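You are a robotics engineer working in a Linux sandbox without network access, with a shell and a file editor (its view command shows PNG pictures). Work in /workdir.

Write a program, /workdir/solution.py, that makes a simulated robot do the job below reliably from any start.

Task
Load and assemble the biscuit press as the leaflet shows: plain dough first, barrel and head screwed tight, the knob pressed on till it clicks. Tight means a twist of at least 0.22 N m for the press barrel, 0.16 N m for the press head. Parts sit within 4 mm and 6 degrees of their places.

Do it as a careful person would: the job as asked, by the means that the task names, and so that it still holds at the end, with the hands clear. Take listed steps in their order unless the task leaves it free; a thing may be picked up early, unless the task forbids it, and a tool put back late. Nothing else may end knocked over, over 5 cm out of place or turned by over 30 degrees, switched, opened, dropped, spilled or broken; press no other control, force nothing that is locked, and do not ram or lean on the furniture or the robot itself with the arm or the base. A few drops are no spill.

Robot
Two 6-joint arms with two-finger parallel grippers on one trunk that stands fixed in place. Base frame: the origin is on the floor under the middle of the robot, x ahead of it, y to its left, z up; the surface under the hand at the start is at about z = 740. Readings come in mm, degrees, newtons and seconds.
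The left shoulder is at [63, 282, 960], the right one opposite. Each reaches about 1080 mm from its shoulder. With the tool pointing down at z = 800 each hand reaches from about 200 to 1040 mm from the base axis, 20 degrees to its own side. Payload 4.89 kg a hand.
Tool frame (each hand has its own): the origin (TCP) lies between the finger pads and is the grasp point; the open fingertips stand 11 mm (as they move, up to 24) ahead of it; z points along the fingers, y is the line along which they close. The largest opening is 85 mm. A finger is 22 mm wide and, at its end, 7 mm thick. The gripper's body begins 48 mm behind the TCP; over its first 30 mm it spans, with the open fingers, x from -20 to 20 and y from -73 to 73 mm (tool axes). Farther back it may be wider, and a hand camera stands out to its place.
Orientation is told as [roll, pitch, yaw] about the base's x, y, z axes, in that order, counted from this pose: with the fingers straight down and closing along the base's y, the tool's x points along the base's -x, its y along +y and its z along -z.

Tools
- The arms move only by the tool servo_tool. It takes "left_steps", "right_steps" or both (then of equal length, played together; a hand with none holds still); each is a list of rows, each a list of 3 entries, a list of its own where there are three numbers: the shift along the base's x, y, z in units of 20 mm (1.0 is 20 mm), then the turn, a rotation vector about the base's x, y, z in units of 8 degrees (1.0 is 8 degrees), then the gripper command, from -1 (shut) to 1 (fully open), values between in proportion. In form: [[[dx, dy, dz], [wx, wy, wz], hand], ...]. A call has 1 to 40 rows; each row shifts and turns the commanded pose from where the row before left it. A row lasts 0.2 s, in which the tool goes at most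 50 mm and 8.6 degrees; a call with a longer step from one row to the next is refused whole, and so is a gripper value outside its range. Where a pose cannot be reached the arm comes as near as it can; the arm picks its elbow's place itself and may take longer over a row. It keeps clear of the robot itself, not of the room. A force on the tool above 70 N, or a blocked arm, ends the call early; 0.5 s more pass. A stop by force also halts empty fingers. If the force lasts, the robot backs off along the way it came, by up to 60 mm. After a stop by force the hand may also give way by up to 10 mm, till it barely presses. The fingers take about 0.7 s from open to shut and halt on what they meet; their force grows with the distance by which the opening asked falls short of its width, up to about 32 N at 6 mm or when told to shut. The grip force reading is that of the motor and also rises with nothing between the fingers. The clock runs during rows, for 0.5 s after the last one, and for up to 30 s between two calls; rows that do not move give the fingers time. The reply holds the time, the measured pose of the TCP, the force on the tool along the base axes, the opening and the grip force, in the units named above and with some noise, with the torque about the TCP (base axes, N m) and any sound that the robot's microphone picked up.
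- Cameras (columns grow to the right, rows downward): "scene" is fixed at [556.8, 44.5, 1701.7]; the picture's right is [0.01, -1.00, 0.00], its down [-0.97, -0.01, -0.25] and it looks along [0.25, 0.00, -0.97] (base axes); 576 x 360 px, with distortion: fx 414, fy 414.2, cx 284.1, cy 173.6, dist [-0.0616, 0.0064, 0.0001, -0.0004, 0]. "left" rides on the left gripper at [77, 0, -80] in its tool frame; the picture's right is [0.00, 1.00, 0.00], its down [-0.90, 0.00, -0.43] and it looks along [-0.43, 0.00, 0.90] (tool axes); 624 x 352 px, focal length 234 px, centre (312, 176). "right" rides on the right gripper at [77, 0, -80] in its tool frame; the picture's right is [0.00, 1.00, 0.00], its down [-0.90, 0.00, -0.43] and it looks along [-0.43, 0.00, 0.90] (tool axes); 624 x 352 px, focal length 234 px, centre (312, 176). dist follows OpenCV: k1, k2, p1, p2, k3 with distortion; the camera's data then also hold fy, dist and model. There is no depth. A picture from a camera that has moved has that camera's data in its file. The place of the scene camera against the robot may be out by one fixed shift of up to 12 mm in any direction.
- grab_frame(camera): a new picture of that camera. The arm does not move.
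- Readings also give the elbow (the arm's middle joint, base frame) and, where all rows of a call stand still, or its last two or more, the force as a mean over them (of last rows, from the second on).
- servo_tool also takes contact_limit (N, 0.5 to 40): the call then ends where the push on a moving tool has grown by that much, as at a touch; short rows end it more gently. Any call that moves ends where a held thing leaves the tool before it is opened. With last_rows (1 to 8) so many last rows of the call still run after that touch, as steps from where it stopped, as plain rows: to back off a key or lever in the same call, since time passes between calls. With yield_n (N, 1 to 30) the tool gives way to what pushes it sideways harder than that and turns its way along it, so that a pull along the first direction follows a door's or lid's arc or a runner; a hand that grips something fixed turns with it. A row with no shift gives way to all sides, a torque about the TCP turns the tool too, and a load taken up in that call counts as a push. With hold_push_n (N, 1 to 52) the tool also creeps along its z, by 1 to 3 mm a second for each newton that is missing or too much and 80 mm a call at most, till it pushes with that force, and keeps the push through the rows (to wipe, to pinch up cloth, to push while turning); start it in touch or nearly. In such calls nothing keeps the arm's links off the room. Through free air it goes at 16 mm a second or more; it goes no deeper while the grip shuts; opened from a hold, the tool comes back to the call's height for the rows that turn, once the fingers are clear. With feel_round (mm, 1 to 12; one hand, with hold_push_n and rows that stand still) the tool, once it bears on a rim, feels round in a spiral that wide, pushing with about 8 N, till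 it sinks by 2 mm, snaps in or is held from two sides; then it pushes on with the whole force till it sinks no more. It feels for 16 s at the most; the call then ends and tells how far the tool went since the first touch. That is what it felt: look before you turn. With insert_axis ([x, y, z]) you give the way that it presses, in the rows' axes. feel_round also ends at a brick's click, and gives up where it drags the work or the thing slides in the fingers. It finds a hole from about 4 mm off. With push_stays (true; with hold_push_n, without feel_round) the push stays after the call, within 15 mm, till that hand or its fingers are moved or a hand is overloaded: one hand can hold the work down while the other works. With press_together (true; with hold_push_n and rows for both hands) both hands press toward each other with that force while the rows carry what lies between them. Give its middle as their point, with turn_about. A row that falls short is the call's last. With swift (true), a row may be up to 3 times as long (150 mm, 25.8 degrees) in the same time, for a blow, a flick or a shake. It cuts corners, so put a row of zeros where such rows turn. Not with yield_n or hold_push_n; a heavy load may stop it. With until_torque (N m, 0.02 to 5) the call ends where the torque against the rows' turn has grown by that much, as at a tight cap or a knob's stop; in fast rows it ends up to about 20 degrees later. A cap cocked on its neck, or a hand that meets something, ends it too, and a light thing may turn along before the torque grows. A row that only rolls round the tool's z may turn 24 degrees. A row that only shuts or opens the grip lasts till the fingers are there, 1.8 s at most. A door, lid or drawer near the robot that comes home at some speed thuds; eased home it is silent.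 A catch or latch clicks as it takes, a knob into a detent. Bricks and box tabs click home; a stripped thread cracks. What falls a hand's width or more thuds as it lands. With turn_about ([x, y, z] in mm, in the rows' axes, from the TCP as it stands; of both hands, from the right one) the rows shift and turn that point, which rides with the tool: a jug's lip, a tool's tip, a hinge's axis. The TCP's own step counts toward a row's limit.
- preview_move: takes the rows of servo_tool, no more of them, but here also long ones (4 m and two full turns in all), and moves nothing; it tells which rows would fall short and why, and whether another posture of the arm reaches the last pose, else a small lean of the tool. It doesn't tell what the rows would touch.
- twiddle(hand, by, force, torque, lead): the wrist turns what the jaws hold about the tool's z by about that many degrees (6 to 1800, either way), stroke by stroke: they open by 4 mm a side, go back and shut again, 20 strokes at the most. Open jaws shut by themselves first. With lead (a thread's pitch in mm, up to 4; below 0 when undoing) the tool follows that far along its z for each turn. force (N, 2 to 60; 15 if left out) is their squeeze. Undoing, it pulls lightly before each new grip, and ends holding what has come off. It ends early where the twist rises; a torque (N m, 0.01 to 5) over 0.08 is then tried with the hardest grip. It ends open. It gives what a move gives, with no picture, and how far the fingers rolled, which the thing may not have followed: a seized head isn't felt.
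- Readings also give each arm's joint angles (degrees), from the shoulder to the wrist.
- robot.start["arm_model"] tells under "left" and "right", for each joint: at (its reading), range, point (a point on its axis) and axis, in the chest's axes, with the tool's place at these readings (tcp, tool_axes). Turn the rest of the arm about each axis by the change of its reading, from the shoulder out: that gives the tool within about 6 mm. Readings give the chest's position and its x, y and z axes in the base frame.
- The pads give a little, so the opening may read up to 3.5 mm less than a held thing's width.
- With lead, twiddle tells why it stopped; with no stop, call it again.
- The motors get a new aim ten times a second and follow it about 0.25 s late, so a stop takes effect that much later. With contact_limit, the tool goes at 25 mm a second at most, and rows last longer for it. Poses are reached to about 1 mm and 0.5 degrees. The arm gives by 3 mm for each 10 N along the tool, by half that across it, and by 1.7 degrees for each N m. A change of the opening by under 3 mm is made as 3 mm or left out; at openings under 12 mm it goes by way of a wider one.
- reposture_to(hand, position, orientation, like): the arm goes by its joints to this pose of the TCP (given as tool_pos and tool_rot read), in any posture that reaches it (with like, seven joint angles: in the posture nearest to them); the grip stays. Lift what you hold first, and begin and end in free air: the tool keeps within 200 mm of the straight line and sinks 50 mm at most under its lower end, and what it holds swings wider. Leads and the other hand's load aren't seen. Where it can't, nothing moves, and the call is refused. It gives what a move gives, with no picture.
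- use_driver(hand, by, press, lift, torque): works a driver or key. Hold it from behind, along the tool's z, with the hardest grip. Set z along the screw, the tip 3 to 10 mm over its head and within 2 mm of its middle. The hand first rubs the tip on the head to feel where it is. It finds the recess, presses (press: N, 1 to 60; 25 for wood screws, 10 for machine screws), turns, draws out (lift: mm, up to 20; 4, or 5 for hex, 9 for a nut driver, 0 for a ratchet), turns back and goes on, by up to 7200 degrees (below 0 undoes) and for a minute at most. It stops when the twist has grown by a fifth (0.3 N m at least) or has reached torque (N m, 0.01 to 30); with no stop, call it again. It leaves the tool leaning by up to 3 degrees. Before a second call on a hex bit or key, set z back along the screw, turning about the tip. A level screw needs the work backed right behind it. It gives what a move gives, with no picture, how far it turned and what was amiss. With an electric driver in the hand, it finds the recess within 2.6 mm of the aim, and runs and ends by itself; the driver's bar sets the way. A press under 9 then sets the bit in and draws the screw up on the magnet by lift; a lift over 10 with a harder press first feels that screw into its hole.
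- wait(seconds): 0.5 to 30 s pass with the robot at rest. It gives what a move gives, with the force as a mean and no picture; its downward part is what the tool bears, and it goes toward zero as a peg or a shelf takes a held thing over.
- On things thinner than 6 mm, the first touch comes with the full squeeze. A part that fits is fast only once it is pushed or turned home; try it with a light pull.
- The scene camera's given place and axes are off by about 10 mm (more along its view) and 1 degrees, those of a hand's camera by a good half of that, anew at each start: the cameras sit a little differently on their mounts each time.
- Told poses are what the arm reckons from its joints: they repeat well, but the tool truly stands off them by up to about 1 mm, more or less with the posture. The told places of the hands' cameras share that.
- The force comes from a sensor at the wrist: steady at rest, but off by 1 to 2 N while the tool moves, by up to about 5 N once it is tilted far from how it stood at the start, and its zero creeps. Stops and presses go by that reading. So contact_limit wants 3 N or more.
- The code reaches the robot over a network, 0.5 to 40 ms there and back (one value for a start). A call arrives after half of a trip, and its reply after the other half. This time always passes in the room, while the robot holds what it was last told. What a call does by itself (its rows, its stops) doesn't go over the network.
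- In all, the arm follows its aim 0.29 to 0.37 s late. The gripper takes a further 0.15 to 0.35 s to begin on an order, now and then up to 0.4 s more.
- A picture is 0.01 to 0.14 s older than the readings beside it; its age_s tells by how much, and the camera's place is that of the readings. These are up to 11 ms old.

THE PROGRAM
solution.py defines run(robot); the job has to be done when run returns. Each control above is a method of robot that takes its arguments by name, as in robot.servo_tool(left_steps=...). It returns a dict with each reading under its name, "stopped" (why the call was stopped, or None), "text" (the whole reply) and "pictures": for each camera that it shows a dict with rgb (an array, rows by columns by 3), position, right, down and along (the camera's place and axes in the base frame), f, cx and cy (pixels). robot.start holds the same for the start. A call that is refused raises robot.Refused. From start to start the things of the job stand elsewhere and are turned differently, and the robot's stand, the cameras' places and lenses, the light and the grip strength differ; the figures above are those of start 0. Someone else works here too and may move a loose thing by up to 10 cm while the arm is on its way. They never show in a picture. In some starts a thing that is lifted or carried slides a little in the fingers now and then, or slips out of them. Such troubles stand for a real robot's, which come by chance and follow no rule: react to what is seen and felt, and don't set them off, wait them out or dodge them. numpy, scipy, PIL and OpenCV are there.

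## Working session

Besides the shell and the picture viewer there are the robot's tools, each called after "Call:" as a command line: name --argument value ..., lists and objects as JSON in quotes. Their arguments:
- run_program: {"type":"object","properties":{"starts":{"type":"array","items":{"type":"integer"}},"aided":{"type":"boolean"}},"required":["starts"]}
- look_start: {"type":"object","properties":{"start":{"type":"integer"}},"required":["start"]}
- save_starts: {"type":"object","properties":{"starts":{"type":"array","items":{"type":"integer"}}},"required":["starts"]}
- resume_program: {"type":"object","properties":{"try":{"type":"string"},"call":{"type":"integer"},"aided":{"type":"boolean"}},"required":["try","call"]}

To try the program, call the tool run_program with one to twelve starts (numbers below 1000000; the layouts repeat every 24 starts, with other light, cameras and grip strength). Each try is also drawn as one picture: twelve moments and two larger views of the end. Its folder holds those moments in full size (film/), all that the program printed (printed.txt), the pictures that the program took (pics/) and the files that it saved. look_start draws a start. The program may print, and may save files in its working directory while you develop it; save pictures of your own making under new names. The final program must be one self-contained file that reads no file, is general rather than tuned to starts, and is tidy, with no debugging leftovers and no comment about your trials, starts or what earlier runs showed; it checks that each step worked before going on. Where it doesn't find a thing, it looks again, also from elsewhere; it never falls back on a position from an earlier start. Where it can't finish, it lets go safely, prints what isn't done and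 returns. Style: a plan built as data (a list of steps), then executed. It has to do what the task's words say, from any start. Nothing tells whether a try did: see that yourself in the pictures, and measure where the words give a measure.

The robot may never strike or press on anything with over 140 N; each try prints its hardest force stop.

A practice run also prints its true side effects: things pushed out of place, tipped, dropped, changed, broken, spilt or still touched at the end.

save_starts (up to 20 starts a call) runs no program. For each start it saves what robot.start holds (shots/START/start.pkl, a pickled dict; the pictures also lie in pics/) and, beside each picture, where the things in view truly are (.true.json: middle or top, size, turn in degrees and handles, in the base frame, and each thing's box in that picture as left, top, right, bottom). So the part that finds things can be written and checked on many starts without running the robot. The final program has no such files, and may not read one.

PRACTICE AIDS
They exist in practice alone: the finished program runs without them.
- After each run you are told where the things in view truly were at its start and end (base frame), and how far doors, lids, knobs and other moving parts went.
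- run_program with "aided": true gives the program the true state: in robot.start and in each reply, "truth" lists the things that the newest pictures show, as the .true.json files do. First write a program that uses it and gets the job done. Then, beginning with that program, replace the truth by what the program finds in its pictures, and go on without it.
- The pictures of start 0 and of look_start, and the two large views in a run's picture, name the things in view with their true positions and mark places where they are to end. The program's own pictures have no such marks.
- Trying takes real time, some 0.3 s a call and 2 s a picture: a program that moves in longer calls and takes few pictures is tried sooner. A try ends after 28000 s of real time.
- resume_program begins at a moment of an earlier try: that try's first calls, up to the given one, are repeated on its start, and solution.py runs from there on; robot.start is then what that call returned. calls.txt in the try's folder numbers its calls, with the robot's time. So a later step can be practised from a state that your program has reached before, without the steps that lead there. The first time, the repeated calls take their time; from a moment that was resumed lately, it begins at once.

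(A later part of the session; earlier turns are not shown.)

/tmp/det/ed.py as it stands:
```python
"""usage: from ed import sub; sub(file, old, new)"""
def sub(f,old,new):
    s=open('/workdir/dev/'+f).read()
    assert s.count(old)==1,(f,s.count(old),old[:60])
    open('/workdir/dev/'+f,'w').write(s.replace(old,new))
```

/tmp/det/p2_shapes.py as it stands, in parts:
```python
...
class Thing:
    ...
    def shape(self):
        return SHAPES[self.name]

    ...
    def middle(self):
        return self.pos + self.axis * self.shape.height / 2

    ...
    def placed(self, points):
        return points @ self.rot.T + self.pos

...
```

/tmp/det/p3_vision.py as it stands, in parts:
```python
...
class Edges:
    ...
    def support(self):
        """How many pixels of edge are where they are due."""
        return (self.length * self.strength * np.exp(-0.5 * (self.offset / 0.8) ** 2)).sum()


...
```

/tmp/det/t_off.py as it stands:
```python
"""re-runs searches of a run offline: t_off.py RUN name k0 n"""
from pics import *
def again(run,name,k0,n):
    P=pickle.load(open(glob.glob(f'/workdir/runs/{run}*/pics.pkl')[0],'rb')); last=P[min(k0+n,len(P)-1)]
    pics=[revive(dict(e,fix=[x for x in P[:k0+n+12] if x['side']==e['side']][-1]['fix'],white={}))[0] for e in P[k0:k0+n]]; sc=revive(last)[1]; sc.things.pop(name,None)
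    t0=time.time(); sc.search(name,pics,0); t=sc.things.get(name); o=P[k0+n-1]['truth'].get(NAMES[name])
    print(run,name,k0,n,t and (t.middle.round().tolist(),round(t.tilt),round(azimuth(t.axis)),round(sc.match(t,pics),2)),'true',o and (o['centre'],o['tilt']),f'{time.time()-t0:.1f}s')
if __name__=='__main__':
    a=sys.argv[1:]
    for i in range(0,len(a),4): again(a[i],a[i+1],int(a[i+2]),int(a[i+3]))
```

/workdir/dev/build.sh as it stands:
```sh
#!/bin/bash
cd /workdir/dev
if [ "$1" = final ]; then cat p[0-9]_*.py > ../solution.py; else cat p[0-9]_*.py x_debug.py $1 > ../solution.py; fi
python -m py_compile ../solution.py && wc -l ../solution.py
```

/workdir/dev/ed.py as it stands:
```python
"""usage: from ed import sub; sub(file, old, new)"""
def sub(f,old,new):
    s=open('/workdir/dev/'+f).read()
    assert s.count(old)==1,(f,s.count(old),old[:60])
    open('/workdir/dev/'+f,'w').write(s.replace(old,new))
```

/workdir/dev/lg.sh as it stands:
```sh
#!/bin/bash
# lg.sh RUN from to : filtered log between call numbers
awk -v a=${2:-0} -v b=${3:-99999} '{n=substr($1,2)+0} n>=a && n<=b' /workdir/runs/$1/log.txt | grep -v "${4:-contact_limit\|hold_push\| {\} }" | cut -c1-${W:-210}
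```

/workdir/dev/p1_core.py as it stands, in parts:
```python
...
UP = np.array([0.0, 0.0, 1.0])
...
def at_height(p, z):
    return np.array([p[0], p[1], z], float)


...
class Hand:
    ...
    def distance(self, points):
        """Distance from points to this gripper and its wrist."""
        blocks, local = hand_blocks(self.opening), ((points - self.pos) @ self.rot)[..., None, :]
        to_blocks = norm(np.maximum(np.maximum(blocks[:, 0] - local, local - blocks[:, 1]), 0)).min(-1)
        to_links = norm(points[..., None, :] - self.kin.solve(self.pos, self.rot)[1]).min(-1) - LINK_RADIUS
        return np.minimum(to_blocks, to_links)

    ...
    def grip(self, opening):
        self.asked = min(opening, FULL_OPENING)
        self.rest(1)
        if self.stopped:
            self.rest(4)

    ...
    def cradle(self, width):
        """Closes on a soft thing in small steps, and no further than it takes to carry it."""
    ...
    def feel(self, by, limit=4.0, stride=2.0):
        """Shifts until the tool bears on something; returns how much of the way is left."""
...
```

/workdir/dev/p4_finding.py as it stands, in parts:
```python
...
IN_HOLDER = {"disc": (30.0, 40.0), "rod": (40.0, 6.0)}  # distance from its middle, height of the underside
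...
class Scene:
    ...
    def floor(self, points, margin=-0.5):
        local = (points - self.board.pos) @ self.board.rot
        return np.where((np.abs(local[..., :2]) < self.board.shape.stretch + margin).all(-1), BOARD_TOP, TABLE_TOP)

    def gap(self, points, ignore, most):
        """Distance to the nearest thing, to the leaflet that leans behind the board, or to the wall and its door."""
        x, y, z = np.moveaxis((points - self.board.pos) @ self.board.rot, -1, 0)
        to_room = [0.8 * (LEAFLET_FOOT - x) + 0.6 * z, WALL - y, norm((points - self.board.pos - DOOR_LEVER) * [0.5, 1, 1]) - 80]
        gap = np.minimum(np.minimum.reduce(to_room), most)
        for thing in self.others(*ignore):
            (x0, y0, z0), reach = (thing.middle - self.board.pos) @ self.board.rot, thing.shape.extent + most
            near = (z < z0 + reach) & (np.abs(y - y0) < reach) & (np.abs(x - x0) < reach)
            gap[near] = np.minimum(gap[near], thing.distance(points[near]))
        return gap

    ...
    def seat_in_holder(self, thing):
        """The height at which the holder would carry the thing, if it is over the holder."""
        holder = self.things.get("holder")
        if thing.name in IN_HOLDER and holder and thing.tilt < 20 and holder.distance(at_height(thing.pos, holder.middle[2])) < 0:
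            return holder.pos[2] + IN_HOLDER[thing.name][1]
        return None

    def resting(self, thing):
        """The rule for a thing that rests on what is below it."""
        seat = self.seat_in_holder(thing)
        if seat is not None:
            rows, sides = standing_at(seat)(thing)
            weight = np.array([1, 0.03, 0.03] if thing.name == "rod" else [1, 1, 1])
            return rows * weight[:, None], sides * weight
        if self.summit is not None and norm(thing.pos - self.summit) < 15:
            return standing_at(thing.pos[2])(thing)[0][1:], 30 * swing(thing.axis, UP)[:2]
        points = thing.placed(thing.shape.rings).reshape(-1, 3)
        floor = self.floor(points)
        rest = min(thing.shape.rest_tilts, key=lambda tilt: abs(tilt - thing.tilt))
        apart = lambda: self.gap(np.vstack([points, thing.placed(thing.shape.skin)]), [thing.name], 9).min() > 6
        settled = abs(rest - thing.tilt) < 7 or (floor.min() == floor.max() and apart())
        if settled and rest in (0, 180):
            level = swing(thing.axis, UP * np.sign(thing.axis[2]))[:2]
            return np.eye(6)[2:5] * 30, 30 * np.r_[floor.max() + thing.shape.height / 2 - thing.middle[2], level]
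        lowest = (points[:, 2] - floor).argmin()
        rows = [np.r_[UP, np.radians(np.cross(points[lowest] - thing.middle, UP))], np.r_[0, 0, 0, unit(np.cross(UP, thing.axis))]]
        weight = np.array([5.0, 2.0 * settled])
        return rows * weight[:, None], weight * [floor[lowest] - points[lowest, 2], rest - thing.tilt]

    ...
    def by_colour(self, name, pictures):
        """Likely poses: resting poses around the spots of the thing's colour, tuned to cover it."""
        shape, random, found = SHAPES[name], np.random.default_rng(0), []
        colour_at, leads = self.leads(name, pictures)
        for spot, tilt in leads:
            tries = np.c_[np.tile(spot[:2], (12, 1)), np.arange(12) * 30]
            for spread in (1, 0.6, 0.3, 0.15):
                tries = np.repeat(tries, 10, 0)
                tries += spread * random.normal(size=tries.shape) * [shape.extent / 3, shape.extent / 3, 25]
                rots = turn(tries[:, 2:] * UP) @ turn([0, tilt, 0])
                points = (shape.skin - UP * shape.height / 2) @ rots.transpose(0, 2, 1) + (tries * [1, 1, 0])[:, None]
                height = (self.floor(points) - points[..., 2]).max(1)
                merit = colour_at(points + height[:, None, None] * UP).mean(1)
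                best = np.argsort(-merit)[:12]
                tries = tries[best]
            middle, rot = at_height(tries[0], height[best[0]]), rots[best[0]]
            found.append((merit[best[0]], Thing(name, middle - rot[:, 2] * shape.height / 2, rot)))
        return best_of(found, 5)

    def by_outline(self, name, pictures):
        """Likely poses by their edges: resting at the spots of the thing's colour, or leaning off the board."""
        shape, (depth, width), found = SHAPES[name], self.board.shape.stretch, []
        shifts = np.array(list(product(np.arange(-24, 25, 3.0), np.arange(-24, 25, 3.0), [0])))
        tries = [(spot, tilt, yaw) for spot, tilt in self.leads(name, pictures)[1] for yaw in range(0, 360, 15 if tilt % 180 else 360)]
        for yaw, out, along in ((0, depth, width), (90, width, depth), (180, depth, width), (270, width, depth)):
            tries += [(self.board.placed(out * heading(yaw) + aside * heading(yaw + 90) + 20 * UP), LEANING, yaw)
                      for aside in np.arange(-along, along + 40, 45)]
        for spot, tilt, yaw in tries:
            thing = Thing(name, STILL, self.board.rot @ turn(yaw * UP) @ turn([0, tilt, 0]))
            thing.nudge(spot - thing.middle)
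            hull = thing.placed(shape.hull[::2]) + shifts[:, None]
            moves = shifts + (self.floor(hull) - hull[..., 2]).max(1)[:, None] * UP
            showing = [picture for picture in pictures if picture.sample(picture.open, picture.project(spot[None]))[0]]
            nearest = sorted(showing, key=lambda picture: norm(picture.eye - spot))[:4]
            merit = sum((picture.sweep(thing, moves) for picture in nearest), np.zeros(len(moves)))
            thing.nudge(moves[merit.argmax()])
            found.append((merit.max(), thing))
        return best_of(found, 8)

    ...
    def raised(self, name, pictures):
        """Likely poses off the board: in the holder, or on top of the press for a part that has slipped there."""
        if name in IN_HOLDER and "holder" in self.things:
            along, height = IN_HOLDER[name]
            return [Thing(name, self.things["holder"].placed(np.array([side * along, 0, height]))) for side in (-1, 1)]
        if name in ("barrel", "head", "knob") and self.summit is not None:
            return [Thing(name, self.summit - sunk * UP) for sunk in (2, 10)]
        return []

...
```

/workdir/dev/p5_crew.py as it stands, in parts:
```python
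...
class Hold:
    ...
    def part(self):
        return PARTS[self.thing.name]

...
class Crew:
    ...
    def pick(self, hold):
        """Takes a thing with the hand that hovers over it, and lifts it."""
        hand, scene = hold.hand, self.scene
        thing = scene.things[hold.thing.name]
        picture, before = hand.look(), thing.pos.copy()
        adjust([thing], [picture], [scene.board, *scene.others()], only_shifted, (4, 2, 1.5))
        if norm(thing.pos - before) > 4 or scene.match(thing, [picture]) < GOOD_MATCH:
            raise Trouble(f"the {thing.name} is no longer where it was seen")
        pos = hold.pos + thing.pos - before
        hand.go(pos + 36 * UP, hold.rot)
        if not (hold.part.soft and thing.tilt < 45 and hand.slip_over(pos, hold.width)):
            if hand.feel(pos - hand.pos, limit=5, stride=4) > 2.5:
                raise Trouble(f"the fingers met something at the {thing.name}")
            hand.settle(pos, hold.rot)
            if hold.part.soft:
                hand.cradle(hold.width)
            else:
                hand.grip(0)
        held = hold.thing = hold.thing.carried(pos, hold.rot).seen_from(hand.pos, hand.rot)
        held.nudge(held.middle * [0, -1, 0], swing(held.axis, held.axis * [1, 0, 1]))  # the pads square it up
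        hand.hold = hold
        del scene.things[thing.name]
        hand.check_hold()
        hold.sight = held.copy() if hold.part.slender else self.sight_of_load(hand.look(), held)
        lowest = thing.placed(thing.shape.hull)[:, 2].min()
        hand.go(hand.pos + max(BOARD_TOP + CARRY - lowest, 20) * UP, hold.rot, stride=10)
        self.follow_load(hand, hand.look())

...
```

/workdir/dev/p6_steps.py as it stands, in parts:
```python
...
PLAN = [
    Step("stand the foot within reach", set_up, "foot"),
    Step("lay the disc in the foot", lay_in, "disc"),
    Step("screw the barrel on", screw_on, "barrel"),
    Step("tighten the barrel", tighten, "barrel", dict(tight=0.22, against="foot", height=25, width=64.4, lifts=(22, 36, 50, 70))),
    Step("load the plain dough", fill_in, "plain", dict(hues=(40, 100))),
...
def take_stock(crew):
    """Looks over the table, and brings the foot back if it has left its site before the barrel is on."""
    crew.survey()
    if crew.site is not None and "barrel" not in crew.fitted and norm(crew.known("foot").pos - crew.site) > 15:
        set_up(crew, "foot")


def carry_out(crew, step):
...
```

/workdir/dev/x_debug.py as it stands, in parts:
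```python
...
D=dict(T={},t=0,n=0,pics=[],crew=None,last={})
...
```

```bash
cd /workdir/dev && python - <<'E'
from ed import sub
sub('p4_finding.py','''    def gap(self, points, ignore, most):''','''    def support(self, points):
        """The height of what a thing with these points rests on: the floor, or the holder if its middle is over that."""
        holder = self.things.get("holder")
        if holder is None:
            return self.floor(points)
        over = holder.distance(points.mean(-2, keepdims=True) * [1, 1, 0] + holder.middle[2] * UP) < 0
        return np.where(over, holder.pos[2] + holder.shape.height, self.floor(points))

    def gap(self, points, ignore, most):''')
sub('p4_finding.py','''            gap[near] = np.minimum(gap[near], thing.distance(points[near]))
''','''            skim = 1.3 * UP * (thing.name == "holder")  # fingertips may skim over its top for what lies there
            gap[near] = np.minimum(gap[near], thing.distance(points[near] + skim))
''')
sub('p4_finding.py','''        """The height at which the holder would carry the thing, if it is over the holder."""
        holder = self.things.get("holder")
        if thing.name in IN_HOLDER and holder and thing.tilt < 20 and holder.distance(at_height(thing.pos, holder.middle[2])) < 0:
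            return holder.pos[2] + IN_HOLDER[thing.name][1]
        return None
''','''        """The height of the thing's own seat in the holder, if it is there."""
        holder = self.things.get("holder")
        if thing.name in IN_HOLDER and holder and thing.tilt < 20 and holder.distance(at_height(thing.pos, holder.middle[2])) < 0:
            seat = holder.pos[2] + IN_HOLDER[thing.name][1]
            return seat if abs(thing.pos[2] - seat) < 3 else None
        return None
''')
sub('p4_finding.py','''        floor = self.floor(points)
        rest = min(''','''        floor = self.support(points)
        rest = min(''')
sub('p4_finding.py','''                height = (self.floor(points) - points[..., 2]).max(1)''','''                height = (self.support(points) - points[..., 2]).max(1)''')
sub('p4_finding.py','''(self.floor(hull) - hull[..., 2]).max(1)[:, None] * UP''','''(self.support(hull) - hull[..., 2]).max(1)[:, None] * UP''')
sub('p4_finding.py','''        for spot, tilt, yaw in tries:
''','''        if name in IN_HOLDER and "holder" in self.things:
            tries += [(self.things["holder"].placed(np.array([along, 0, 35])), tilt, yaw) for along in (-45, 0, 45)
                      for tilt in (0 if name == "disc" else 90, 16) for yaw in range(0, 360, 15 if tilt else 360)]
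        for spot, tilt, yaw in tries:
''')
sub('p4_finding.py','''resting at the spots of the thing's colour, or leaning off the board."""''','''resting at the spots of the thing's colour, leaning off the board, or on the holder."""''')
E
python t_off.py 069_start142 disc 39 10 069_start142 rod 39 10 069_start142 holder 39 10  069_start142 disc 0 10 069_start142 disc 34 2
cat > /tmp/e2.py <<'E'
def go(c):
    take_stock(c)
    for s in PLAN[1:3]:
        if not carry_out(c,s): break
        print('done',s.words)
E
python res.py 069_start134 192 1 /tmp/e2.py
```

```text
069_start142 disc 39 10 ([863.0, 277.0, 783.0], 0, -123, np.float64(1.01)) true ([863.0, 277.0, 783.0], 0) 5.9s
069_start142 rod 39 10 ([854.0, 247.0, 813.0], 0, 48, np.float64(0.76)) true ([855.0, 247.0, 813.0], 0) 2.6s
069_start142 holder 39 10 ([854.0, 287.0, 767.0], 0, 163, np.float64(1.09)) true ([855.0, 287.0, 772.0], 0) 1.8s
069_start142 disc 0 10 ([855.0, 318.0, 793.0], 0, 26, np.float64(0.88)) true ([855.0, 317.0, 793.0], 0) 2.6s
069_start142 disc 34 2 ([855.0, 317.0, 793.0], 0, -46, np.float64(0.98)) true ([855.0, 317.0, 793.0], 0) 0.5s
2081 ../solution.py
```

Call:
resume_program --try "069_start134" --call 192 --aided true

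```text
start 134: the program ran to its end; ended at 1217 s after 634 calls; force stops 0; side effects: none; picture: runs/072_start134/film.png
truly, at the start (base frame, mm): biscuit press foot middle [843.0, 39.0, 765.0], turned 40.0 degrees; star disc middle [840.0, 270.0, 793.0], turned -89.0 degrees; plain dough log middle [686.0, 238.0, 769.0], turned 89.0 degrees; cocoa dough log middle [670.0, -147.0, 769.0], turned 65.0 degrees; press piston middle [896.0, -193.0, 765.0], turned 92.0 degrees; press rod middle [841.0, 201.0, 813.0], turned -89.0 degrees; press barrel middle [762.0, 149.0, 802.0], turned -89.0 degrees; press head middle [670.0, 78.0, 765.0], turned 168.0 degrees; press knob middle [865.0, -121.0, 764.0], turned -118.0 degrees; beech holder middle [841.0, 240.0, 772.0], turned -89.0 degrees
truly, at the end (base frame, mm): biscuit press foot middle [766.0, 4.0, 765.0], turned 40.0 degrees; star disc middle [891.0, 91.0, 753.0], turned -107.0 degrees; plain dough log middle [686.0, 238.0, 769.0], turned 89.0 degrees; cocoa dough log middle [670.0, -147.0, 769.0], turned 65.0 degrees; press piston middle [896.0, -193.0, 765.0], turned 92.0 degrees; press rod middle [841.0, 201.0, 813.0], turned -89.0 degrees; press barrel middle [715.0, 159.0, 802.0], turned -89.0 degrees; press head middle [670.0, 78.0, 765.0], turned 168.0 degrees; press knob middle [865.0, -121.0, 764.0], turned -118.0 degrees; green prep board middle [803.0, 80.0, 746.0], turned -89.0 degrees; beech holder middle [841.0, 240.0, 772.0], turned -89.0 degrees; biscuit press leaflet middle [1125.0, 88.0, 873.0], turned -99.0 degrees
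truly, parts that move: door turns from 0 (shut) to 100 (open) degrees: 0 at the start, 0 to 0 on the way, 0 at the end
lay the disc in the foot: the disc is not between the fingers
lay the disc in the foot: the disc is not between the fingers
lay the disc in the foot: the disc is not between the fingers
lay the disc in the foot: the disc is not between the fingers
lay the disc in the foot: the disc is not between the fingers
lay the disc in the foot: the disc is not between the fingers
lay the disc in the foot: the disc is not between the fingers
lay the disc in the foot: the disc is not between the fingers
```

```bash
cd /workdir && W=230 dev/lg.sh 072_start134 0 480 "hold_push\|press pic\|touch" | head -60; grep -n "pick disc" -A6 runs/069_start1{32,33,35,37,39,41}/log.txt | grep -v "press pic" | cut -c1-220 | head -60
```

```text
[192 t0] survey
[244 t354] search disc [10] 2 [795.0, 110.0, 753.0] err [-0.6, 0.0, 0.0] tilt 0.0/0 m=1.06 0.5s
[252 t370] search barrel [12] 2 [762.0, 149.0, 802.0] err [0.4, 0.3, -0.0] tilt 0.0/0 m=0.78 1.3s
[254 t378] pick barrel left [762.44, 149.32, 845.3] yaw 0 slant 0 lean 0.0 open 64.8 cost 1.32
[258 t382]     l 9 [-0.04, 0.68, -35.81] {'contact_limit': 5} [762.4, 149.3, 845.3] F [0.5, -0.7, 0.1] T 0.0 w 65.2 0.0  []
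[273 t395]   load barrel pic 16 seen-exp [0.0, 0.0, 0.0] [0.0, -0.0, 0.0] true-exp [0.09, 0.16, -0.11] 0 col 0.9 sq 37.2
[273 t395] picked w 48.8 in hand [-0.02, 0.0, 93.71] [0.0, -0.0, -1.0]
[277 t398]   load barrel pic 17 seen-exp [0.0, 0.0, 0.0] [0.0, -0.0, 0.0] true-exp [-0.27, 0.44, 0.09] 0 col 0.96 sq 37.7
[279 t401]     l 8 [0.0, 0.0, -32.0] {'contact_limit': 4} [715.0, 158.9, 854.2] F [-0.2, -1.0, -0.7] T 0.02 w 48.8 37.0  []
[280 t403]     l 7 [0.0, 0.0, -13.57] {'contact_limit': 3} [715.2, 158.8, 845.7] F [-0.2, -0.8, 0.7] T 0.01 w 48.8 37.1 in row 7 (left hand): the force on the tool changed by as much as w []
[282 t405]     l 3 [0.0, 0.0, -5.07] {'contact_limit': 3} [715.1, 158.8, 845.7] F [0.1, -1.0, 0.8] T 0.0 w 48.8 37.0 in row 3 (left hand): the force on the tool changed by as much as w []
[285 t409] set down barrel [714.96, 158.47, 751.99] 0.2
[289 t413]   truth moved press barrel [716.0, 159.0, 842.0] [715.0, 159.0, 802.0] 0
[294 t420] search disc [18] 2 [796.0, 110.0, 753.0] err [-0.4, 0.1, 0.0] tilt 0.0/0 m=1.06 0.4s
[296 t426] pick disc left [795.61, 110.12, 773.74] yaw 15 slant 0 lean 0.0 open 65.2 cost 3.31
[300 t430]     l 10 [0.03, 0.77, -36.06] {'contact_limit': 5} [796.1, 110.9, 773.5] F [-0.2, 0.0, 0.7] T 0.01 w 65.2 0.0  []
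[305 t436] !! TROUBLE <run_path>.Trouble: the disc is not between the fingers
[308 t439]     l 4 [0.0, 0.0, 25.0] {} [795.5, 110.6, 790.8] F [0.5, 0.5, -0.8] T 0.0 w 0.0 30.5 in row 3 (left hand): the held thing left the tool; the commanded p []
[310 t441] survey
[316 t447]   truth moved star disc [796.0, 110.0, 753.0] [798.0, 101.0, 753.0] 0
[364 t528] search disc [31] 2 [799.0, 101.0, 753.0] err [0.7, -0.3, 0.0] tilt 0.0/0 m=1.04 0.4s
[366 t533] pick disc left [798.72, 100.66, 773.74] yaw 0 slant 0 lean 0.0 open 65.2 cost 3.02
[370 t538]     l 10 [0.66, 0.42, -36.26] {'contact_limit': 5} [799.6, 100.2, 773.7] F [-0.3, 0.1, -0.1] T -0.01 w 65.2 0.1  []
[380 t547] !! TROUBLE <run_path>.Trouble: the disc is not between the fingers
[383 t550]     l 4 [0.0, 0.0, 25.0] {} [798.7, 100.9, 791.3] F [-0.2, -0.6, 0.0] T -0.01 w 0.0 27.5 in row 3 (left hand): the held thing left the tool; the commanded p []
[385 t553] survey
[391 t560]   truth moved star disc [798.0, 101.0, 753.0] [800.0, 91.0, 753.0] 0
[437 t640] search disc [44] 2 [800.0, 91.0, 753.0] err [-0.2, 0.3, 0.0] tilt 0.0/0 m=1.07 0.5s
[439 t644] pick disc left [799.82, 91.28, 773.74] yaw 15 slant 0 lean 0.0 open 65.2 cost 3.31
[443 t649]     l 10 [-0.39, -0.78, -36.56] {'contact_limit': 5} [800.0, 91.1, 772.7] F [-0.2, -0.5, 0.5] T 0.02 w 65.2 0.0  []
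[453 t658]     l 1 [0.0, 0.0, 0.0] {} [800.0, 89.6, 778.4] F [-1.3, -0.5, 1.1] T 0.0 w 0.0 27.7 in row 1 (left hand): the held thing left the tool; the commanded p []
[454 t660] !! TROUBLE <run_path>.Trouble: the disc is not between the fingers
[455 t661]     r 4 [0.0, 0.0, 25.0] {} [499.7, -368.3, 1078.7] F [-1.3, 0.1, -0.3] T -0.01 w 85.2 0.1 in row 4 (left hand): the held thing left the tool; the commanded p []
[459 t665] survey
[465 t671]   truth moved star disc [800.0, 91.0, 753.0] [797.0, 108.0, 753.0] 0
runs/069_start132/log.txt:29:[210 t311] pick disc left [901.47, 267.41, 808.74] yaw 30 slant 0 lean 0.0 open 65.2 cost 1.68
runs/069_start132/log.txt-30-[214 t316]     l 10 [-0.48, -0.05, -36.16] {'contact_limit': 5} [901.9, 267.4, 808.6] F [-0.3, 0.5, -0.2] T 0.02 w 65.2 0.0  []
runs/069_start132/log.txt-31-[229 t329]   load disc pic 46 seen-exp [0.0, 0.0, 0.0] [0.0, -0.0, 0.0] true-exp [0.77, -0.43, -0.79] 1 col 0.83 sq 38.7
runs/069_start132/log.txt-32-[229 t329] picked w 47.6 in hand [-0.22, 0.0, 17.4] [0.0, -0.0, -1.0]
runs/069_start132/log.txt-33-[234 t337]   load disc pic 47 seen-exp [0.0, 0.0, 0.0] [0.0, -0.0, 0.0] true-exp [0.27, 0.37, -0.49] 1 col 0.74 sq 38.5
runs/069_start132/log.txt-35-[236 t340]     l 6 [-0.22, -0.03, -20.39] {'contact_limit': 4} [752.9, 28.6, 805.6] F [-0.2, 0.7, -0.3] T 0.01 w 47.6 38.2  []
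--
runs/069_start133/log.txt:17:[165 t234] pick disc left [879.55, 310.61, 808.75] yaw 30 slant 0 lean 0.0 open 65.2 cost 1.72
runs/069_start133/log.txt-18-[169 t239]     l 10 [-0.03, 0.25, -36.05] {'contact_limit': 5} [879.7, 310.8, 808.8] F [0.8, 1.1, -0.3] T 0.03 w 66.0 0.1  []
runs/069_start133/log.txt-19-[176 t244]   load disc pic 38 seen-exp [0.0, 0.0, 0.0] [0.0, -0.0, -0.0] true-exp [0.31, 0.46, -0.79] 0 col 0.78 sq 29.7
runs/069_start133/log.txt-20-[176 t244] picked w 47.9 in hand [0.13, -0.0, 16.79] [0.0, 0.0, -1.0]
runs/069_start133/log.txt-21-[181 t252]   load disc pic 39 seen-exp [0.0, 0.0, 0.0] [0.0, -0.0, -0.0] true-exp [0.37, -0.49, -0.69] 0 col 0.73 sq 30.1
runs/069_start133/log.txt-23-[183 t255]     l 6 [-0.1, -0.09, -20.3] {'contact_limit': 4} [768.9, -0.6, 805.5] F [0.5, 1.9, 0.7] T 0.01 w 47.9 29.8  []
--
runs/069_start135/log.txt:29:[216 t321] pick disc left [889.95, 155.76, 808.74] yaw 30 slant 0 lean 0.0 open 65.2 cost 1.67
runs/069_start135/log.txt-30-[220 t326]     l 10 [0.69, 0.2, -36.06] {'contact_limit': 5} [890.3, 155.5, 808.9] F [0.3, -0.5, 0.5] T 0.01 w 65.2 0.1  []
runs/069_start135/log.txt-31-[235 t339]   load disc pic 46 seen-exp [0.0, 0.0, 0.0] [0.0, -0.0, 0.0] true-exp [0.94, 0.51, -0.19] 1 col 0.88 sq 36.6
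runs/069_start135/log.txt-32-[235 t339] picked w 48.4 in hand [-0.68, 0.0, 16.89] [0.0, -0.0, -1.0]
runs/069_start135/log.txt-33-[238 t344] ## DROP disc [745.15, 22.99, 810.3] 0
runs/069_start135/log.txt-34-[242 t349] !! TROUBLE <run_path>.Trouble: the disc is not between the fingers
runs/069_start135/log.txt-35-[246 t354] survey
--
runs/069_start137/log.txt:39:[358 t507] pick disc left [868.74, 175.58, 808.74] yaw 30 slant 0 lean 0.0 open 65.2 cost 1.69
runs/069_start137/log.txt-40-[362 t512]     l 10 [0.15, 0.34, -36.27] {'contact_limit': 5} [868.2, 175.7, 808.8] F [0.8, -0.4, 1.1] T 0.0 w 65.2 0.1  []
runs/069_start137/log.txt-41-[376 t524]   load disc pic 79 seen-exp [0.0, 0.0, 0.0] [0.0, -0.0, 0.0] true-exp [0.63, 0.26, -0.8] 1 col 0.77 sq 39.1
runs/069_start137/log.txt-42-[376 t524] picked w 47.5 in hand [-0.09, 0.0, 16.6] [0.0, -0.0, -1.0]
runs/069_start137/log.txt-43-[377 t525] ## DROP disc [868.58, 176.28, 843.3] 0
runs/069_start137/log.txt-44-[381 t531] !! TROUBLE <run_path>.Trouble: the disc is not between the fingers
runs/069_start137/log.txt-45-[385 t536] survey
--
runs/069_start137/log.txt:48:[442 t628] pick disc left [868.7, 175.78, 808.74] yaw 30 slant 0 lean 0.0 open 65.2 cost 1.7
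runs/069_start137/log.txt-49-[446 t633]     l 9 [-0.31, -0.53, -35.76] {'contact_limit': 5} [868.9, 175.5, 808.9] F [1.0, -0.5, 0.4] T 0.04 w 65.2 0.0  []
runs/069_start137/log.txt-50-[455 t640]   load disc pic 94 seen-exp [0.0, 0.0, 0.0] [0.0, -0.0, -0.0] true-exp [0.24, 0.27, -0.5] 0 col 0.79 sq 38.5
runs/069_start137/log.txt-51-[455 t640] picked w 47.5 in hand [0.17, -0.0, 16.4] [-0.0, 0.0, -1.0]
runs/069_start137/log.txt-52-[460 t648]   load disc pic 95 seen-exp [0.0, 0.0, 0.0] [0.0, -0.0, -0.0] true-exp [1.16, 0.13, -0.51] 1 col 0.78 sq 38.9
runs/069_start137/log.txt-54-[462 t651]     l 6 [0.07, 0.63, -20.49] {'contact_limit': 4} [716.6, 5.4, 805.1] F [0.1, 0.3, 0.0] T 0.02 w 47.5 38.6  []
--
runs/069_start139/log.txt:20:[131 t209] pick disc left [895.41, 184.53, 808.75] yaw 30 slant 0 lean 0.0 open 65.2 cost 1.66
runs/069_start139/log.txt-21-[135 t214]     l 10 [0.73, 0.09, -36.46] {'contact_limit': 5} [896.2, 184.7, 808.7] F [0.3, 0.0, 0.7] T 0.01 w 65.2 0.1  []
runs/069_start139/log.txt-22-[150 t226]   load disc pic 30 seen-exp [0.0, 0.0, 0.0] [0.0, -0.0, -0.0] true-exp [0.47, 0.94, -0.78] 1 col 0.77 sq 29.3
runs/069_start139/log.txt-23-[150 t226] picked w 48.1 in hand [0.75, -0.0, 17.88] [-0.0, 0.0, -1.0]
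runs/069_start139/log.txt-24-[153 t231] ## DROP disc [755.98, 2.88, 905.02] 0
runs/069_start139/log.txt-25-[157 t236] !! TROUBLE <run_path>.Trouble: the disc is not between the fingers
runs/069_start139/log.txt-26-[161 t241] survey
--
runs/069_start139/log.txt:32:[235 t381] pick disc left [697.7, 272.95, 776.68] yaw 0 slant 9 lean -15.0 open 65.2 cost 24.08
runs/069_start139/log.txt-33-[237 t382] !! TROUBLE <run_path>.Trouble: the disc is no longer where it was seen
runs/069_start139/log.txt-34-[241 t387] survey
runs/069_start139/log.txt-35-[284 t442] search disc [48] 10 MISSING 5.0s
runs/069_start139/log.txt-36-[284 t442] search disc [48] 10 MISSING 5.0s
runs/069_start139/log.txt-37-[302 t493] search disc [48] 14 [1035.0, -281.0, 751.0] err [278.8, -282.8, -17.8] tilt 24.8/0 m=0.50 6.4s
runs/069_start139/log.txt-38-[312 t515] search disc [62] 2 [689.0, 263.0, 751.0] err [-67.1, 261.5, -18.2] tilt 23.8/0 m=0.84 1.5s
runs/069_start139/log.txt:39:[317 t527] pick disc left [675.9, 263.53, 767.0] yaw 0 slant 39 lean 15.0 open 65.2 cost 48.42
runs/069_start139/log.txt-40-[319 t528] !! TROUBLE <run_path>.Trouble: the disc is no longer where it was seen
runs/069_start139/log.txt-41-[323 t533] survey
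runs/069_start139/log.txt-42-[365 t590] search disc [65] 10 MISSING 4.2s
runs/069_start139/log.txt-43-[365 t590] search disc [65] 10 MISSING 4.5s
runs/069_start139/log.txt-44-[382 t641] search disc [65] 14 MISSING 6.6s
runs/069_start139/log.txt-45-[409 t680] search disc [65] 20 MISSING 9.3s
--
```

```bash
cd /workdir && grep -h -A4 "pick disc .*, 7[67][0-9]\.[0-9]*\]" runs/06*/log.txt runs/05*/log.txt runs/04*/log.txt | grep -v "press pic" | cut -c1-200 | head -50; grep -l "pick disc .*, 7[67][0-9]\.[0-9]*\]" runs/*/log.txt; grep -A3 "pick disc" runs/072_start134/log.txt | grep contact | cut -c1-150
```

```text
[235 t381] pick disc left [697.7, 272.95, 776.68] yaw 0 slant 9 lean -15.0 open 65.2 cost 24.08
[237 t382] !! TROUBLE <run_path>.Trouble: the disc is no longer where it was seen
[241 t387] survey
[284 t442] search disc [48] 10 MISSING 5.0s
[284 t442] search disc [48] 10 MISSING 5.0s
--
[317 t527] pick disc left [675.9, 263.53, 767.0] yaw 0 slant 39 lean 15.0 open 65.2 cost 48.42
[319 t528] !! TROUBLE <run_path>.Trouble: the disc is no longer where it was seen
[323 t533] survey
[365 t590] search disc [65] 10 MISSING 4.2s
[365 t590] search disc [65] 10 MISSING 4.5s
--
[568 t898] pick disc left [794.1, 381.78, 773.74] yaw 0 slant 0 lean 0.0 open 65.2 cost 10.22
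[574 t910] !! TROUBLE <run_path>.Trouble: the disc is no longer where it was seen
[578 t915] survey
[622 t975] search disc [125] 10 [728.0, -160.0, 753.0] err [154.3, -815.0, 752.0] tilt 0.0/0 m=0.41 4.6s
[622 t975] search piston [125] 10 MISSING 5.5s
--
[870 t1414] pick disc left [864.08, 397.09, 771.24] yaw 90 slant 0 lean 0.0 open 65.2 cost 11.11
[876 t1428] !! TROUBLE <run_path>.Trouble: the disc is no longer where it was seen
[880 t1434] == end lay the disc in the foot False cpu 180s
runs/047_start12/log.txt
runs/069_start139/log.txt
runs/072_start134/log.txt
[300 t430]     l 10 [0.03, 0.77, -36.06] {'contact_limit': 5} [796.1, 110.9, 773.5] F [-0.2, 0.0, 0.7] T 0.01 w 65.2 0.0  []
[370 t538]     l 10 [0.66, 0.42, -36.26] {'contact_limit': 5} [799.6, 100.2, 773.7] F [-0.3, 0.1, -0.1] T -0.01 w 65.2 0.1  []
[443 t649]     l 10 [-0.39, -0.78, -36.56] {'contact_limit': 5} [800.0, 91.1, 772.7] F [-0.2, -0.5, 0.5] T 0.02 w 65.2 0.0  []
[518 t759]     l 9 [0.25, -0.3, -35.26] {'contact_limit': 5} [797.0, 108.3, 774.3] F [0.7, 0.1, -0.5] T 0.0 w 66.0 0.1  []
[590 t870]     l 9 [-0.15, -0.05, -35.46] {'contact_limit': 5} [887.6, 84.3, 774.9] F [-0.4, 0.0, -0.2] T 0.01 w 64.8 0.0  []
[659 t975]     l 10 [-0.23, -0.53, -36.16] {'contact_limit': 5} [888.1, 96.4, 773.8] F [1.2, -0.5, -0.5] T 0.03 w 65.2 0.0  []
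[734 t1091]     l 9 [0.3, 0.07, -35.85] {'contact_limit': 5} [888.2, 100.4, 773.5] F [-0.1, 0.0, 0.0] T 0.0 w 65.2 0.0  []
[810 t1201]     l 10 [0.35, 0.55, -36.56] {'contact_limit': 5} [888.8, 108.1, 772.5] F [-0.6, -0.5, -0.3] T 0.02 w 65.2 0.0  []
```

```bash
cd /workdir/dev && python - <<'E'
from ed import sub
sub('p5_crew.py','''            if hold.part.soft:
                hand.cradle(hold.width)
            else:
                hand.grip(0)
''','''            if hold.play < 2:  # so thin an edge is only caught with the fingertips right on what it lies on
                hand.grip(hold.width + 5)
                hand.feel(-5 * UP, limit=3, stride=1)
            if hold.part.soft:
                hand.cradle(hold.width)
            else:
                hand.grip(0)
''')
E
cat > /tmp/e2.py <<'E'
ATTEMPTS=3
def go(c):
    D['verbose']=True
    for s in PLAN[1:2]:
        if not carry_out(c,s): break
        print('done',s.words)
E
python res.py 072_start134 288 1 /tmp/e2.py; head -3 ../runs/072_start134/calls.txt; wc -l ../runs/072_start134/calls.txt
```

```text
2085 ../solution.py
1 1.1 s servo_tool
2 2.0 s servo_tool
3 2.8 s servo_tool
826 ../runs/072_start134/calls.txt
```

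Call:
resume_program --try "072_start134" --call 288 --aided true

```text
start 134: the program ran to its end; ended at 700 s after 191 calls; force stops 0; side effects: none; picture: runs/073_start134/film.png
truly, at the start (base frame, mm): biscuit press foot middle [843.0, 39.0, 765.0], turned 40.0 degrees; star disc middle [840.0, 270.0, 793.0], turned -89.0 degrees; plain dough log middle [686.0, 238.0, 769.0], turned 89.0 degrees; cocoa dough log middle [670.0, -147.0, 769.0], turned 65.0 degrees; press piston middle [896.0, -193.0, 765.0], turned 92.0 degrees; press rod middle [841.0, 201.0, 813.0], turned -89.0 degrees; press barrel middle [762.0, 149.0, 802.0], turned -89.0 degrees; press head middle [670.0, 78.0, 765.0], turned 168.0 degrees; press knob middle [865.0, -121.0, 764.0], turned -118.0 degrees; beech holder middle [841.0, 240.0, 772.0], turned -89.0 degrees
truly, at the end (base frame, mm): biscuit press foot middle [766.0, 4.0, 765.0], turned 40.0 degrees; star disc middle [766.0, 4.0, 769.0], turned -102.0 degrees; plain dough log middle [686.0, 238.0, 769.0], turned 89.0 degrees; cocoa dough log middle [670.0, -147.0, 769.0], turned 65.0 degrees; press piston middle [896.0, -193.0, 765.0], turned 92.0 degrees; press rod middle [841.0, 201.0, 813.0], turned -89.0 degrees; press barrel middle [715.0, 159.0, 802.0], turned -89.0 degrees; press head middle [670.0, 78.0, 765.0], turned 168.0 degrees; green prep board middle [803.0, 80.0, 746.0], turned -89.0 degrees; beech holder middle [841.0, 240.0, 772.0], turned -89.0 degrees; biscuit press leaflet middle [1125.0, 88.0, 873.0], turned -99.0 degrees
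lay the disc in the foot: the disc is not between the fingers
done lay the disc in the foot
```

```bash
cd /workdir && grep -n "pick disc" runs/073_start134/log.txt; awk '/pick disc/{c=26} c>0{print; c--}' runs/073_start134/log.txt | cut -c1-200
```

```text
2:[298 t427] pick disc left [795.68, 110.17, 773.74] yaw 15 slant 0 lean 0.0 open 65.2 cost 3.31
[298 t427] pick disc left [795.68, 110.17, 773.74] yaw 15 slant 0 lean 0.0 open 65.2 cost 3.31
[302 t432]     l 10 [-0.07, -0.52, -36.46] {'contact_limit': 5} [796.5, 109.6, 773.9] F [0.2, -0.3, 0.1] T 0.01 w 65.2 0.0  []
[305 t435]     l 5 [0.0, 0.0, -5.0] {'contact_limit': 3} [795.7, 109.6, 772.2] F [-0.3, -0.5, 0.6] T 0.01 w 54.0 0.0 in row 5 (left hand): the force on the tool changed by as much as w []
[307 t438]     l 4 [0.0, 0.0, -3.2] {'contact_limit': 3} [795.7, 109.5, 772.2] F [0.0, -0.3, 0.5] T -0.01 w 54.0 1.1 in row 4 (left hand): the force on the tool changed by as much as w []
[314 t444]   load disc pic 4 seen-exp [0.0, 0.0, 0.0] [0.0, -0.0, 0.0] true-exp [0.6, -0.57, -0.89] 0 col 0.81 sq 37.5
[314 t444] picked w 48.4 in hand [-0.04, 0.0, 21.59] [0.0, -0.0, -1.0]
[319 t449]   load disc pic 5 seen-exp [0.0, 0.0, 0.0] [0.0, -0.0, 0.0] true-exp [0.7, -0.13, -0.2] 0 col 0.78 sq 37.2
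[319 t449]   press pic 5 l [765.67, 4.36] shift [-1.03, 0.07] err [-0.3, 0.4, 0.5] tilt 0.0/0
[321 t452]     l 5 [-0.07, -0.15, -19.69] {'contact_limit': 4} [765.8, 4.6, 810.6] F [-0.1, -0.3, -0.2] T 0.0 w 48.4 37.3  []
[329 t458]     l 1 [0.5, 0.33, 0.12] {} [766.0, 4.4, 810.7] F [0.5, -0.2, -0.6] T -0.02 w 36.8 0.0 in row 1 (left hand): the held thing left the tool; the commanded p []
[331 t461]     l 5 [0.0, 0.0, -9.35] {'contact_limit': 3} [766.1, 4.8, 802.8] F [-0.6, 0.3, 0.7] T -0.02 w 0.0 29.8 in row 5 (left hand): the force on the tool changed by as much as w []
[331 t461] !! TROUBLE <run_path>.Trouble: the disc is not between the fingers
[335 t466] survey
[341 t472]   truth moved star disc [766.0, 4.0, 810.0] [765.0, -1.0, 777.0] 25
[378 t524] search disc [6] 10 MISSING 6.5s
[378 t524] search disc [6] 10 MISSING 7.7s
[399 t573] search disc [6] 15 MISSING 10.1s
[424 t615] search disc [6] 21 MISSING 9.4s
[429 t630]   press pic 27 r [766.86, 3.76] shift [0.18, -0.69] err [0.9, -0.2, 0.5] tilt 0.0/0
[433 t637]     r 20 [0.0, 0.0, -38.6] {'contact_limit': 3} [767.0, 4.5, 802.3] F [0.0, 0.2, 1.0] T 0.0 w 0.0 30.7 in row 15 (right hand): the force on the tool changed by as much as []
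[435 t640]     r 8 [0.0, 0.0, -15.2] {'contact_limit': 3} [767.3, 4.7, 801.9] F [-0.2, 0.5, 2.1] T 0.02 w 0.0 30.6 in row 4 (right hand): the force on the tool changed by as much as  []
[437 t642] touch disc 7.7
[441 t648]     r 20 [0.0, 0.0, -38.2] {'contact_limit': 3} [776.0, 4.3, 801.9] F [-0.6, -0.3, 0.9] T 0.02 w 0.0 30.3 in row 15 (right hand): the force on the tool changed by as much as []
[443 t650]     r 8 [0.0, 0.0, -14.7] {'contact_limit': 3} [775.9, 4.4, 801.4] F [-0.7, -0.1, 0.4] T 0.01 w 0.0 30.8 in row 3 (right hand): the force on the tool changed by as much as  []
[445 t652] touch disc 7.3
[449 t659]     r 20 [0.0, 0.0, -38.7] {'contact_limit': 3} [767.1, 13.3, 798.1] F [0.1, -0.3, 1.5] T 0.01 w 0.0 30.5 in row 17 (right hand): the force on the tool changed by as much as []
```

```bash
cd /workdir/dev && cat > /tmp/e2.py <<'E'
ATTEMPTS=3
def go(c):
    take_stock(c)
    for s in PLAN[1:2]:
        if not carry_out(c,s): break
        print('done',s.words)
E
python res.py 069_start142 189 1 /tmp/e2.py; (python dry.py -q 0:24 > /tmp/dry0.txt 2>&1 &)
```

```text
2085 ../solution.py
```

Call:
resume_program --try "069_start142" --call 189 --aided true

```text
start 142: the program ran to its end; ended at 545 s after 175 calls; force stops 0; side effects: none; picture: runs/074_start142/film.png
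truly, at the start (base frame, mm): biscuit press foot middle [814.0, 87.0, 765.0], turned -90.0 degrees; star disc middle [855.0, 317.0, 793.0], turned -90.0 degrees; plain dough log middle [957.0, 292.0, 769.0], turned -93.0 degrees; cocoa dough log middle [940.0, 110.0, 769.0], turned 139.0 degrees; press piston middle [736.0, -67.0, 765.0], turned -150.0 degrees; press rod middle [855.0, 247.0, 813.0], turned -90.0 degrees; press barrel middle [775.0, 197.0, 802.0], turned -90.0 degrees; press head middle [693.0, 16.0, 765.0], turned -116.0 degrees; press knob middle [823.0, -192.0, 752.0], turned 69.0 degrees; beech holder middle [855.0, 287.0, 772.0], turned -90.0 degrees; door lever middle [489.0, 772.0, 1021.0], turned to -0.0 degrees (shut 0.0, open 40.0); green prep board middle [814.0, 127.0, 746.0], turned -90.0 degrees
truly, at the end (base frame, mm): biscuit press foot middle [786.0, 4.0, 765.0], turned -90.0 degrees; star disc middle [786.0, 4.0, 769.0], turned -168.0 degrees; plain dough log middle [958.0, 293.0, 769.0], turned -93.0 degrees; cocoa dough log middle [940.0, 110.0, 769.0], turned 139.0 degrees; press piston middle [792.0, -124.0, 765.0], turned -150.0 degrees; press rod middle [859.0, 246.0, 813.0], turned -90.0 degrees; press barrel middle [775.0, 197.0, 802.0], turned -90.0 degrees; press head middle [693.0, 16.0, 765.0], turned -116.0 degrees; press knob middle [823.0, -192.0, 752.0], turned 69.0 degrees; green prep board middle [814.0, 127.0, 746.0], turned -90.0 degrees; beech holder middle [858.0, 286.0, 772.0], turned -90.0 degrees; biscuit press leaflet middle [1111.0, 31.0, 873.0], turned -90.0 degrees
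truly, parts that move: door lever turns from 0 (shut) to 40 (open) degrees: -0 at the start, -0 to -0 on the way, -0 at the end; door turns from 0 (shut) to 100 (open) degrees: 0 at the start, 0 to 0 on the way, 0 at the end
lay the disc in the foot: the disc is not between the fingers
done lay the disc in the foot
```

```bash
cd /workdir && awk '/pick disc/{c=16} c>0{print; c--}' runs/074_start142/log.txt | cut -c1-180; cd dev; ./build.sh
```

```text
[244 t373] pick disc left [862.97, 277.0, 803.73] yaw 60 slant 0 lean 0.0 open 65.2 cost 19.16
[248 t378]     l 9 [-0.72, 0.17, -35.48] {'contact_limit': 5} [862.4, 277.1, 804.4] F [0.0, -0.3, 0.2] T -0.04 w 64.9 0.1  []
[252 t383]     l 5 [0.0, 0.0, -5.0] {'contact_limit': 3} [862.8, 277.2, 800.9] F [0.2, -0.2, 1.2] T -0.02 w 54.0 0.1 in row 5 (left hand): the force on the tool changed by as much 
[254 t386]     l 3 [0.0, 0.0, -2.2] {'contact_limit': 3} [862.9, 277.1, 800.9] F [0.2, 0.0, 1.2] T -0.02 w 54.0 0.2 in row 3 (left hand): the force on the tool changed by as much a
[258 t390]   truth moved press rod [855.0, 247.0, 813.0] [859.0, 246.0, 813.0] 0
[261 t392]   load disc pic 14 seen-exp [0.0, 0.0, 0.0] [0.0, -0.0, -0.0] true-exp [1.28, 0.18, 0.18] 0 col 0.76 sq 37.0
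[261 t392] picked w 48.1 in hand [-0.13, -0.0, 20.31] [-0.0, 0.0, -1.0]
[262 t395]     l 5 [0.0, 0.0, 108.83] {} [863.0, 276.9, 929.3] F [0.0, -0.5, -0.7] T -0.04 w 36.8 0.0 in row 5 (left hand): the held thing left the tool; the commanded p ['heard: t
[262 t395] !! TROUBLE <run_path>.Trouble: the disc is not between the fingers
[266 t400] survey
[272 t407]   truth moved star disc [862.0, 276.0, 801.0] [915.0, 274.0, 753.0] 180
[308 t460] search disc [15] 10 [914.0, 274.0, 753.0] err [-0.5, 0.4, 0.0] tilt 0.0/180 m=1.07 0.9s
[319 t488] search disc [25] 2 [915.0, 274.0, 753.0] err [-0.1, 0.2, -0.0] tilt 0.0/180 m=1.16 0.5s
[321 t492] pick disc left [914.86, 274.2, 773.73] yaw 0 slant 0 lean 0.0 open 65.2 cost 12.82
[325 t497]     l 10 [-0.09, -0.01, -36.18] {'contact_limit': 5} [914.7, 273.9, 773.4] F [-0.1, -0.3, -0.2] T -0.01 w 65.1 0.1  []
[328 t501]     l 5 [0.0, 0.0, -5.0] {'contact_limit': 3} [914.8, 274.2, 770.5] F [0.3, -0.4, 1.2] T -0.03 w 54.4 0.2 in row 5 (left hand): the force on the tool changed by as much 
[330 t504]     l 2 [0.0, 0.0, -1.5] {'contact_limit': 3} [914.8, 274.2, 770.5] F [0.4, -0.4, 1.2] T -0.02 w 54.4 0.4 in row 2 (left hand): the force on the tool changed by as much 
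[337 t510]   load disc pic 29 seen-exp [0.0, 0.0, 0.0] [0.0, -0.0, -0.0] true-exp [-0.54, -0.19, -0.51] 180 col 0.89 sq 37.2
[337 t510] picked w 48.1 in hand [0.33, -0.0, 20.11] [-0.01, 0.0, -1.0]
[342 t517]   load disc pic 30 seen-exp [0.0, 0.0, 0.0] [0.0, -0.0, -0.0] true-exp [-0.7, 0.07, 0.19] 180 col 0.72 sq 35.4
[342 t517]   press pic 30 l [785.92, 3.72] shift [-0.2, -0.44] err [-0.1, -0.3, 0.5] tilt 0.0/0
[344 t520]     l 6 [-0.48, -0.48, -20.17] {'contact_limit': 4} [786.4, 3.3, 808.7] F [0.5, -0.2, 0.2] T 0.0 w 48.1 34.6  []
[354 t530]     l 6 [0.0, 0.0, -11.06] {'contact_limit': 3} [785.6, 3.9, 799.3] F [0.5, -0.3, 2.7] T -0.01 w 48.1 34.7  []
[360 t541]     l 19 [0.0, 0.0, -37.95] {'contact_limit': 3} [786.0, 3.4, 792.9] F [-0.2, 0.1, 1.3] T -0.02 w 0.0 27.3 in row 19 (left hand): the force on the tool changed by as muc
[362 t543]     l 3 [0.0, 0.0, -5.65] {'contact_limit': 3} [786.1, 3.4, 792.8] F [0.2, -0.1, 1.1] T -0.02 w 0.0 28.3 in row 3 (left hand): the force on the tool changed by as much a
[364 t546] touch disc -1.35
[364 t546] == end lay the disc in the foot True cpu 16s
2061 ../solution.py
```

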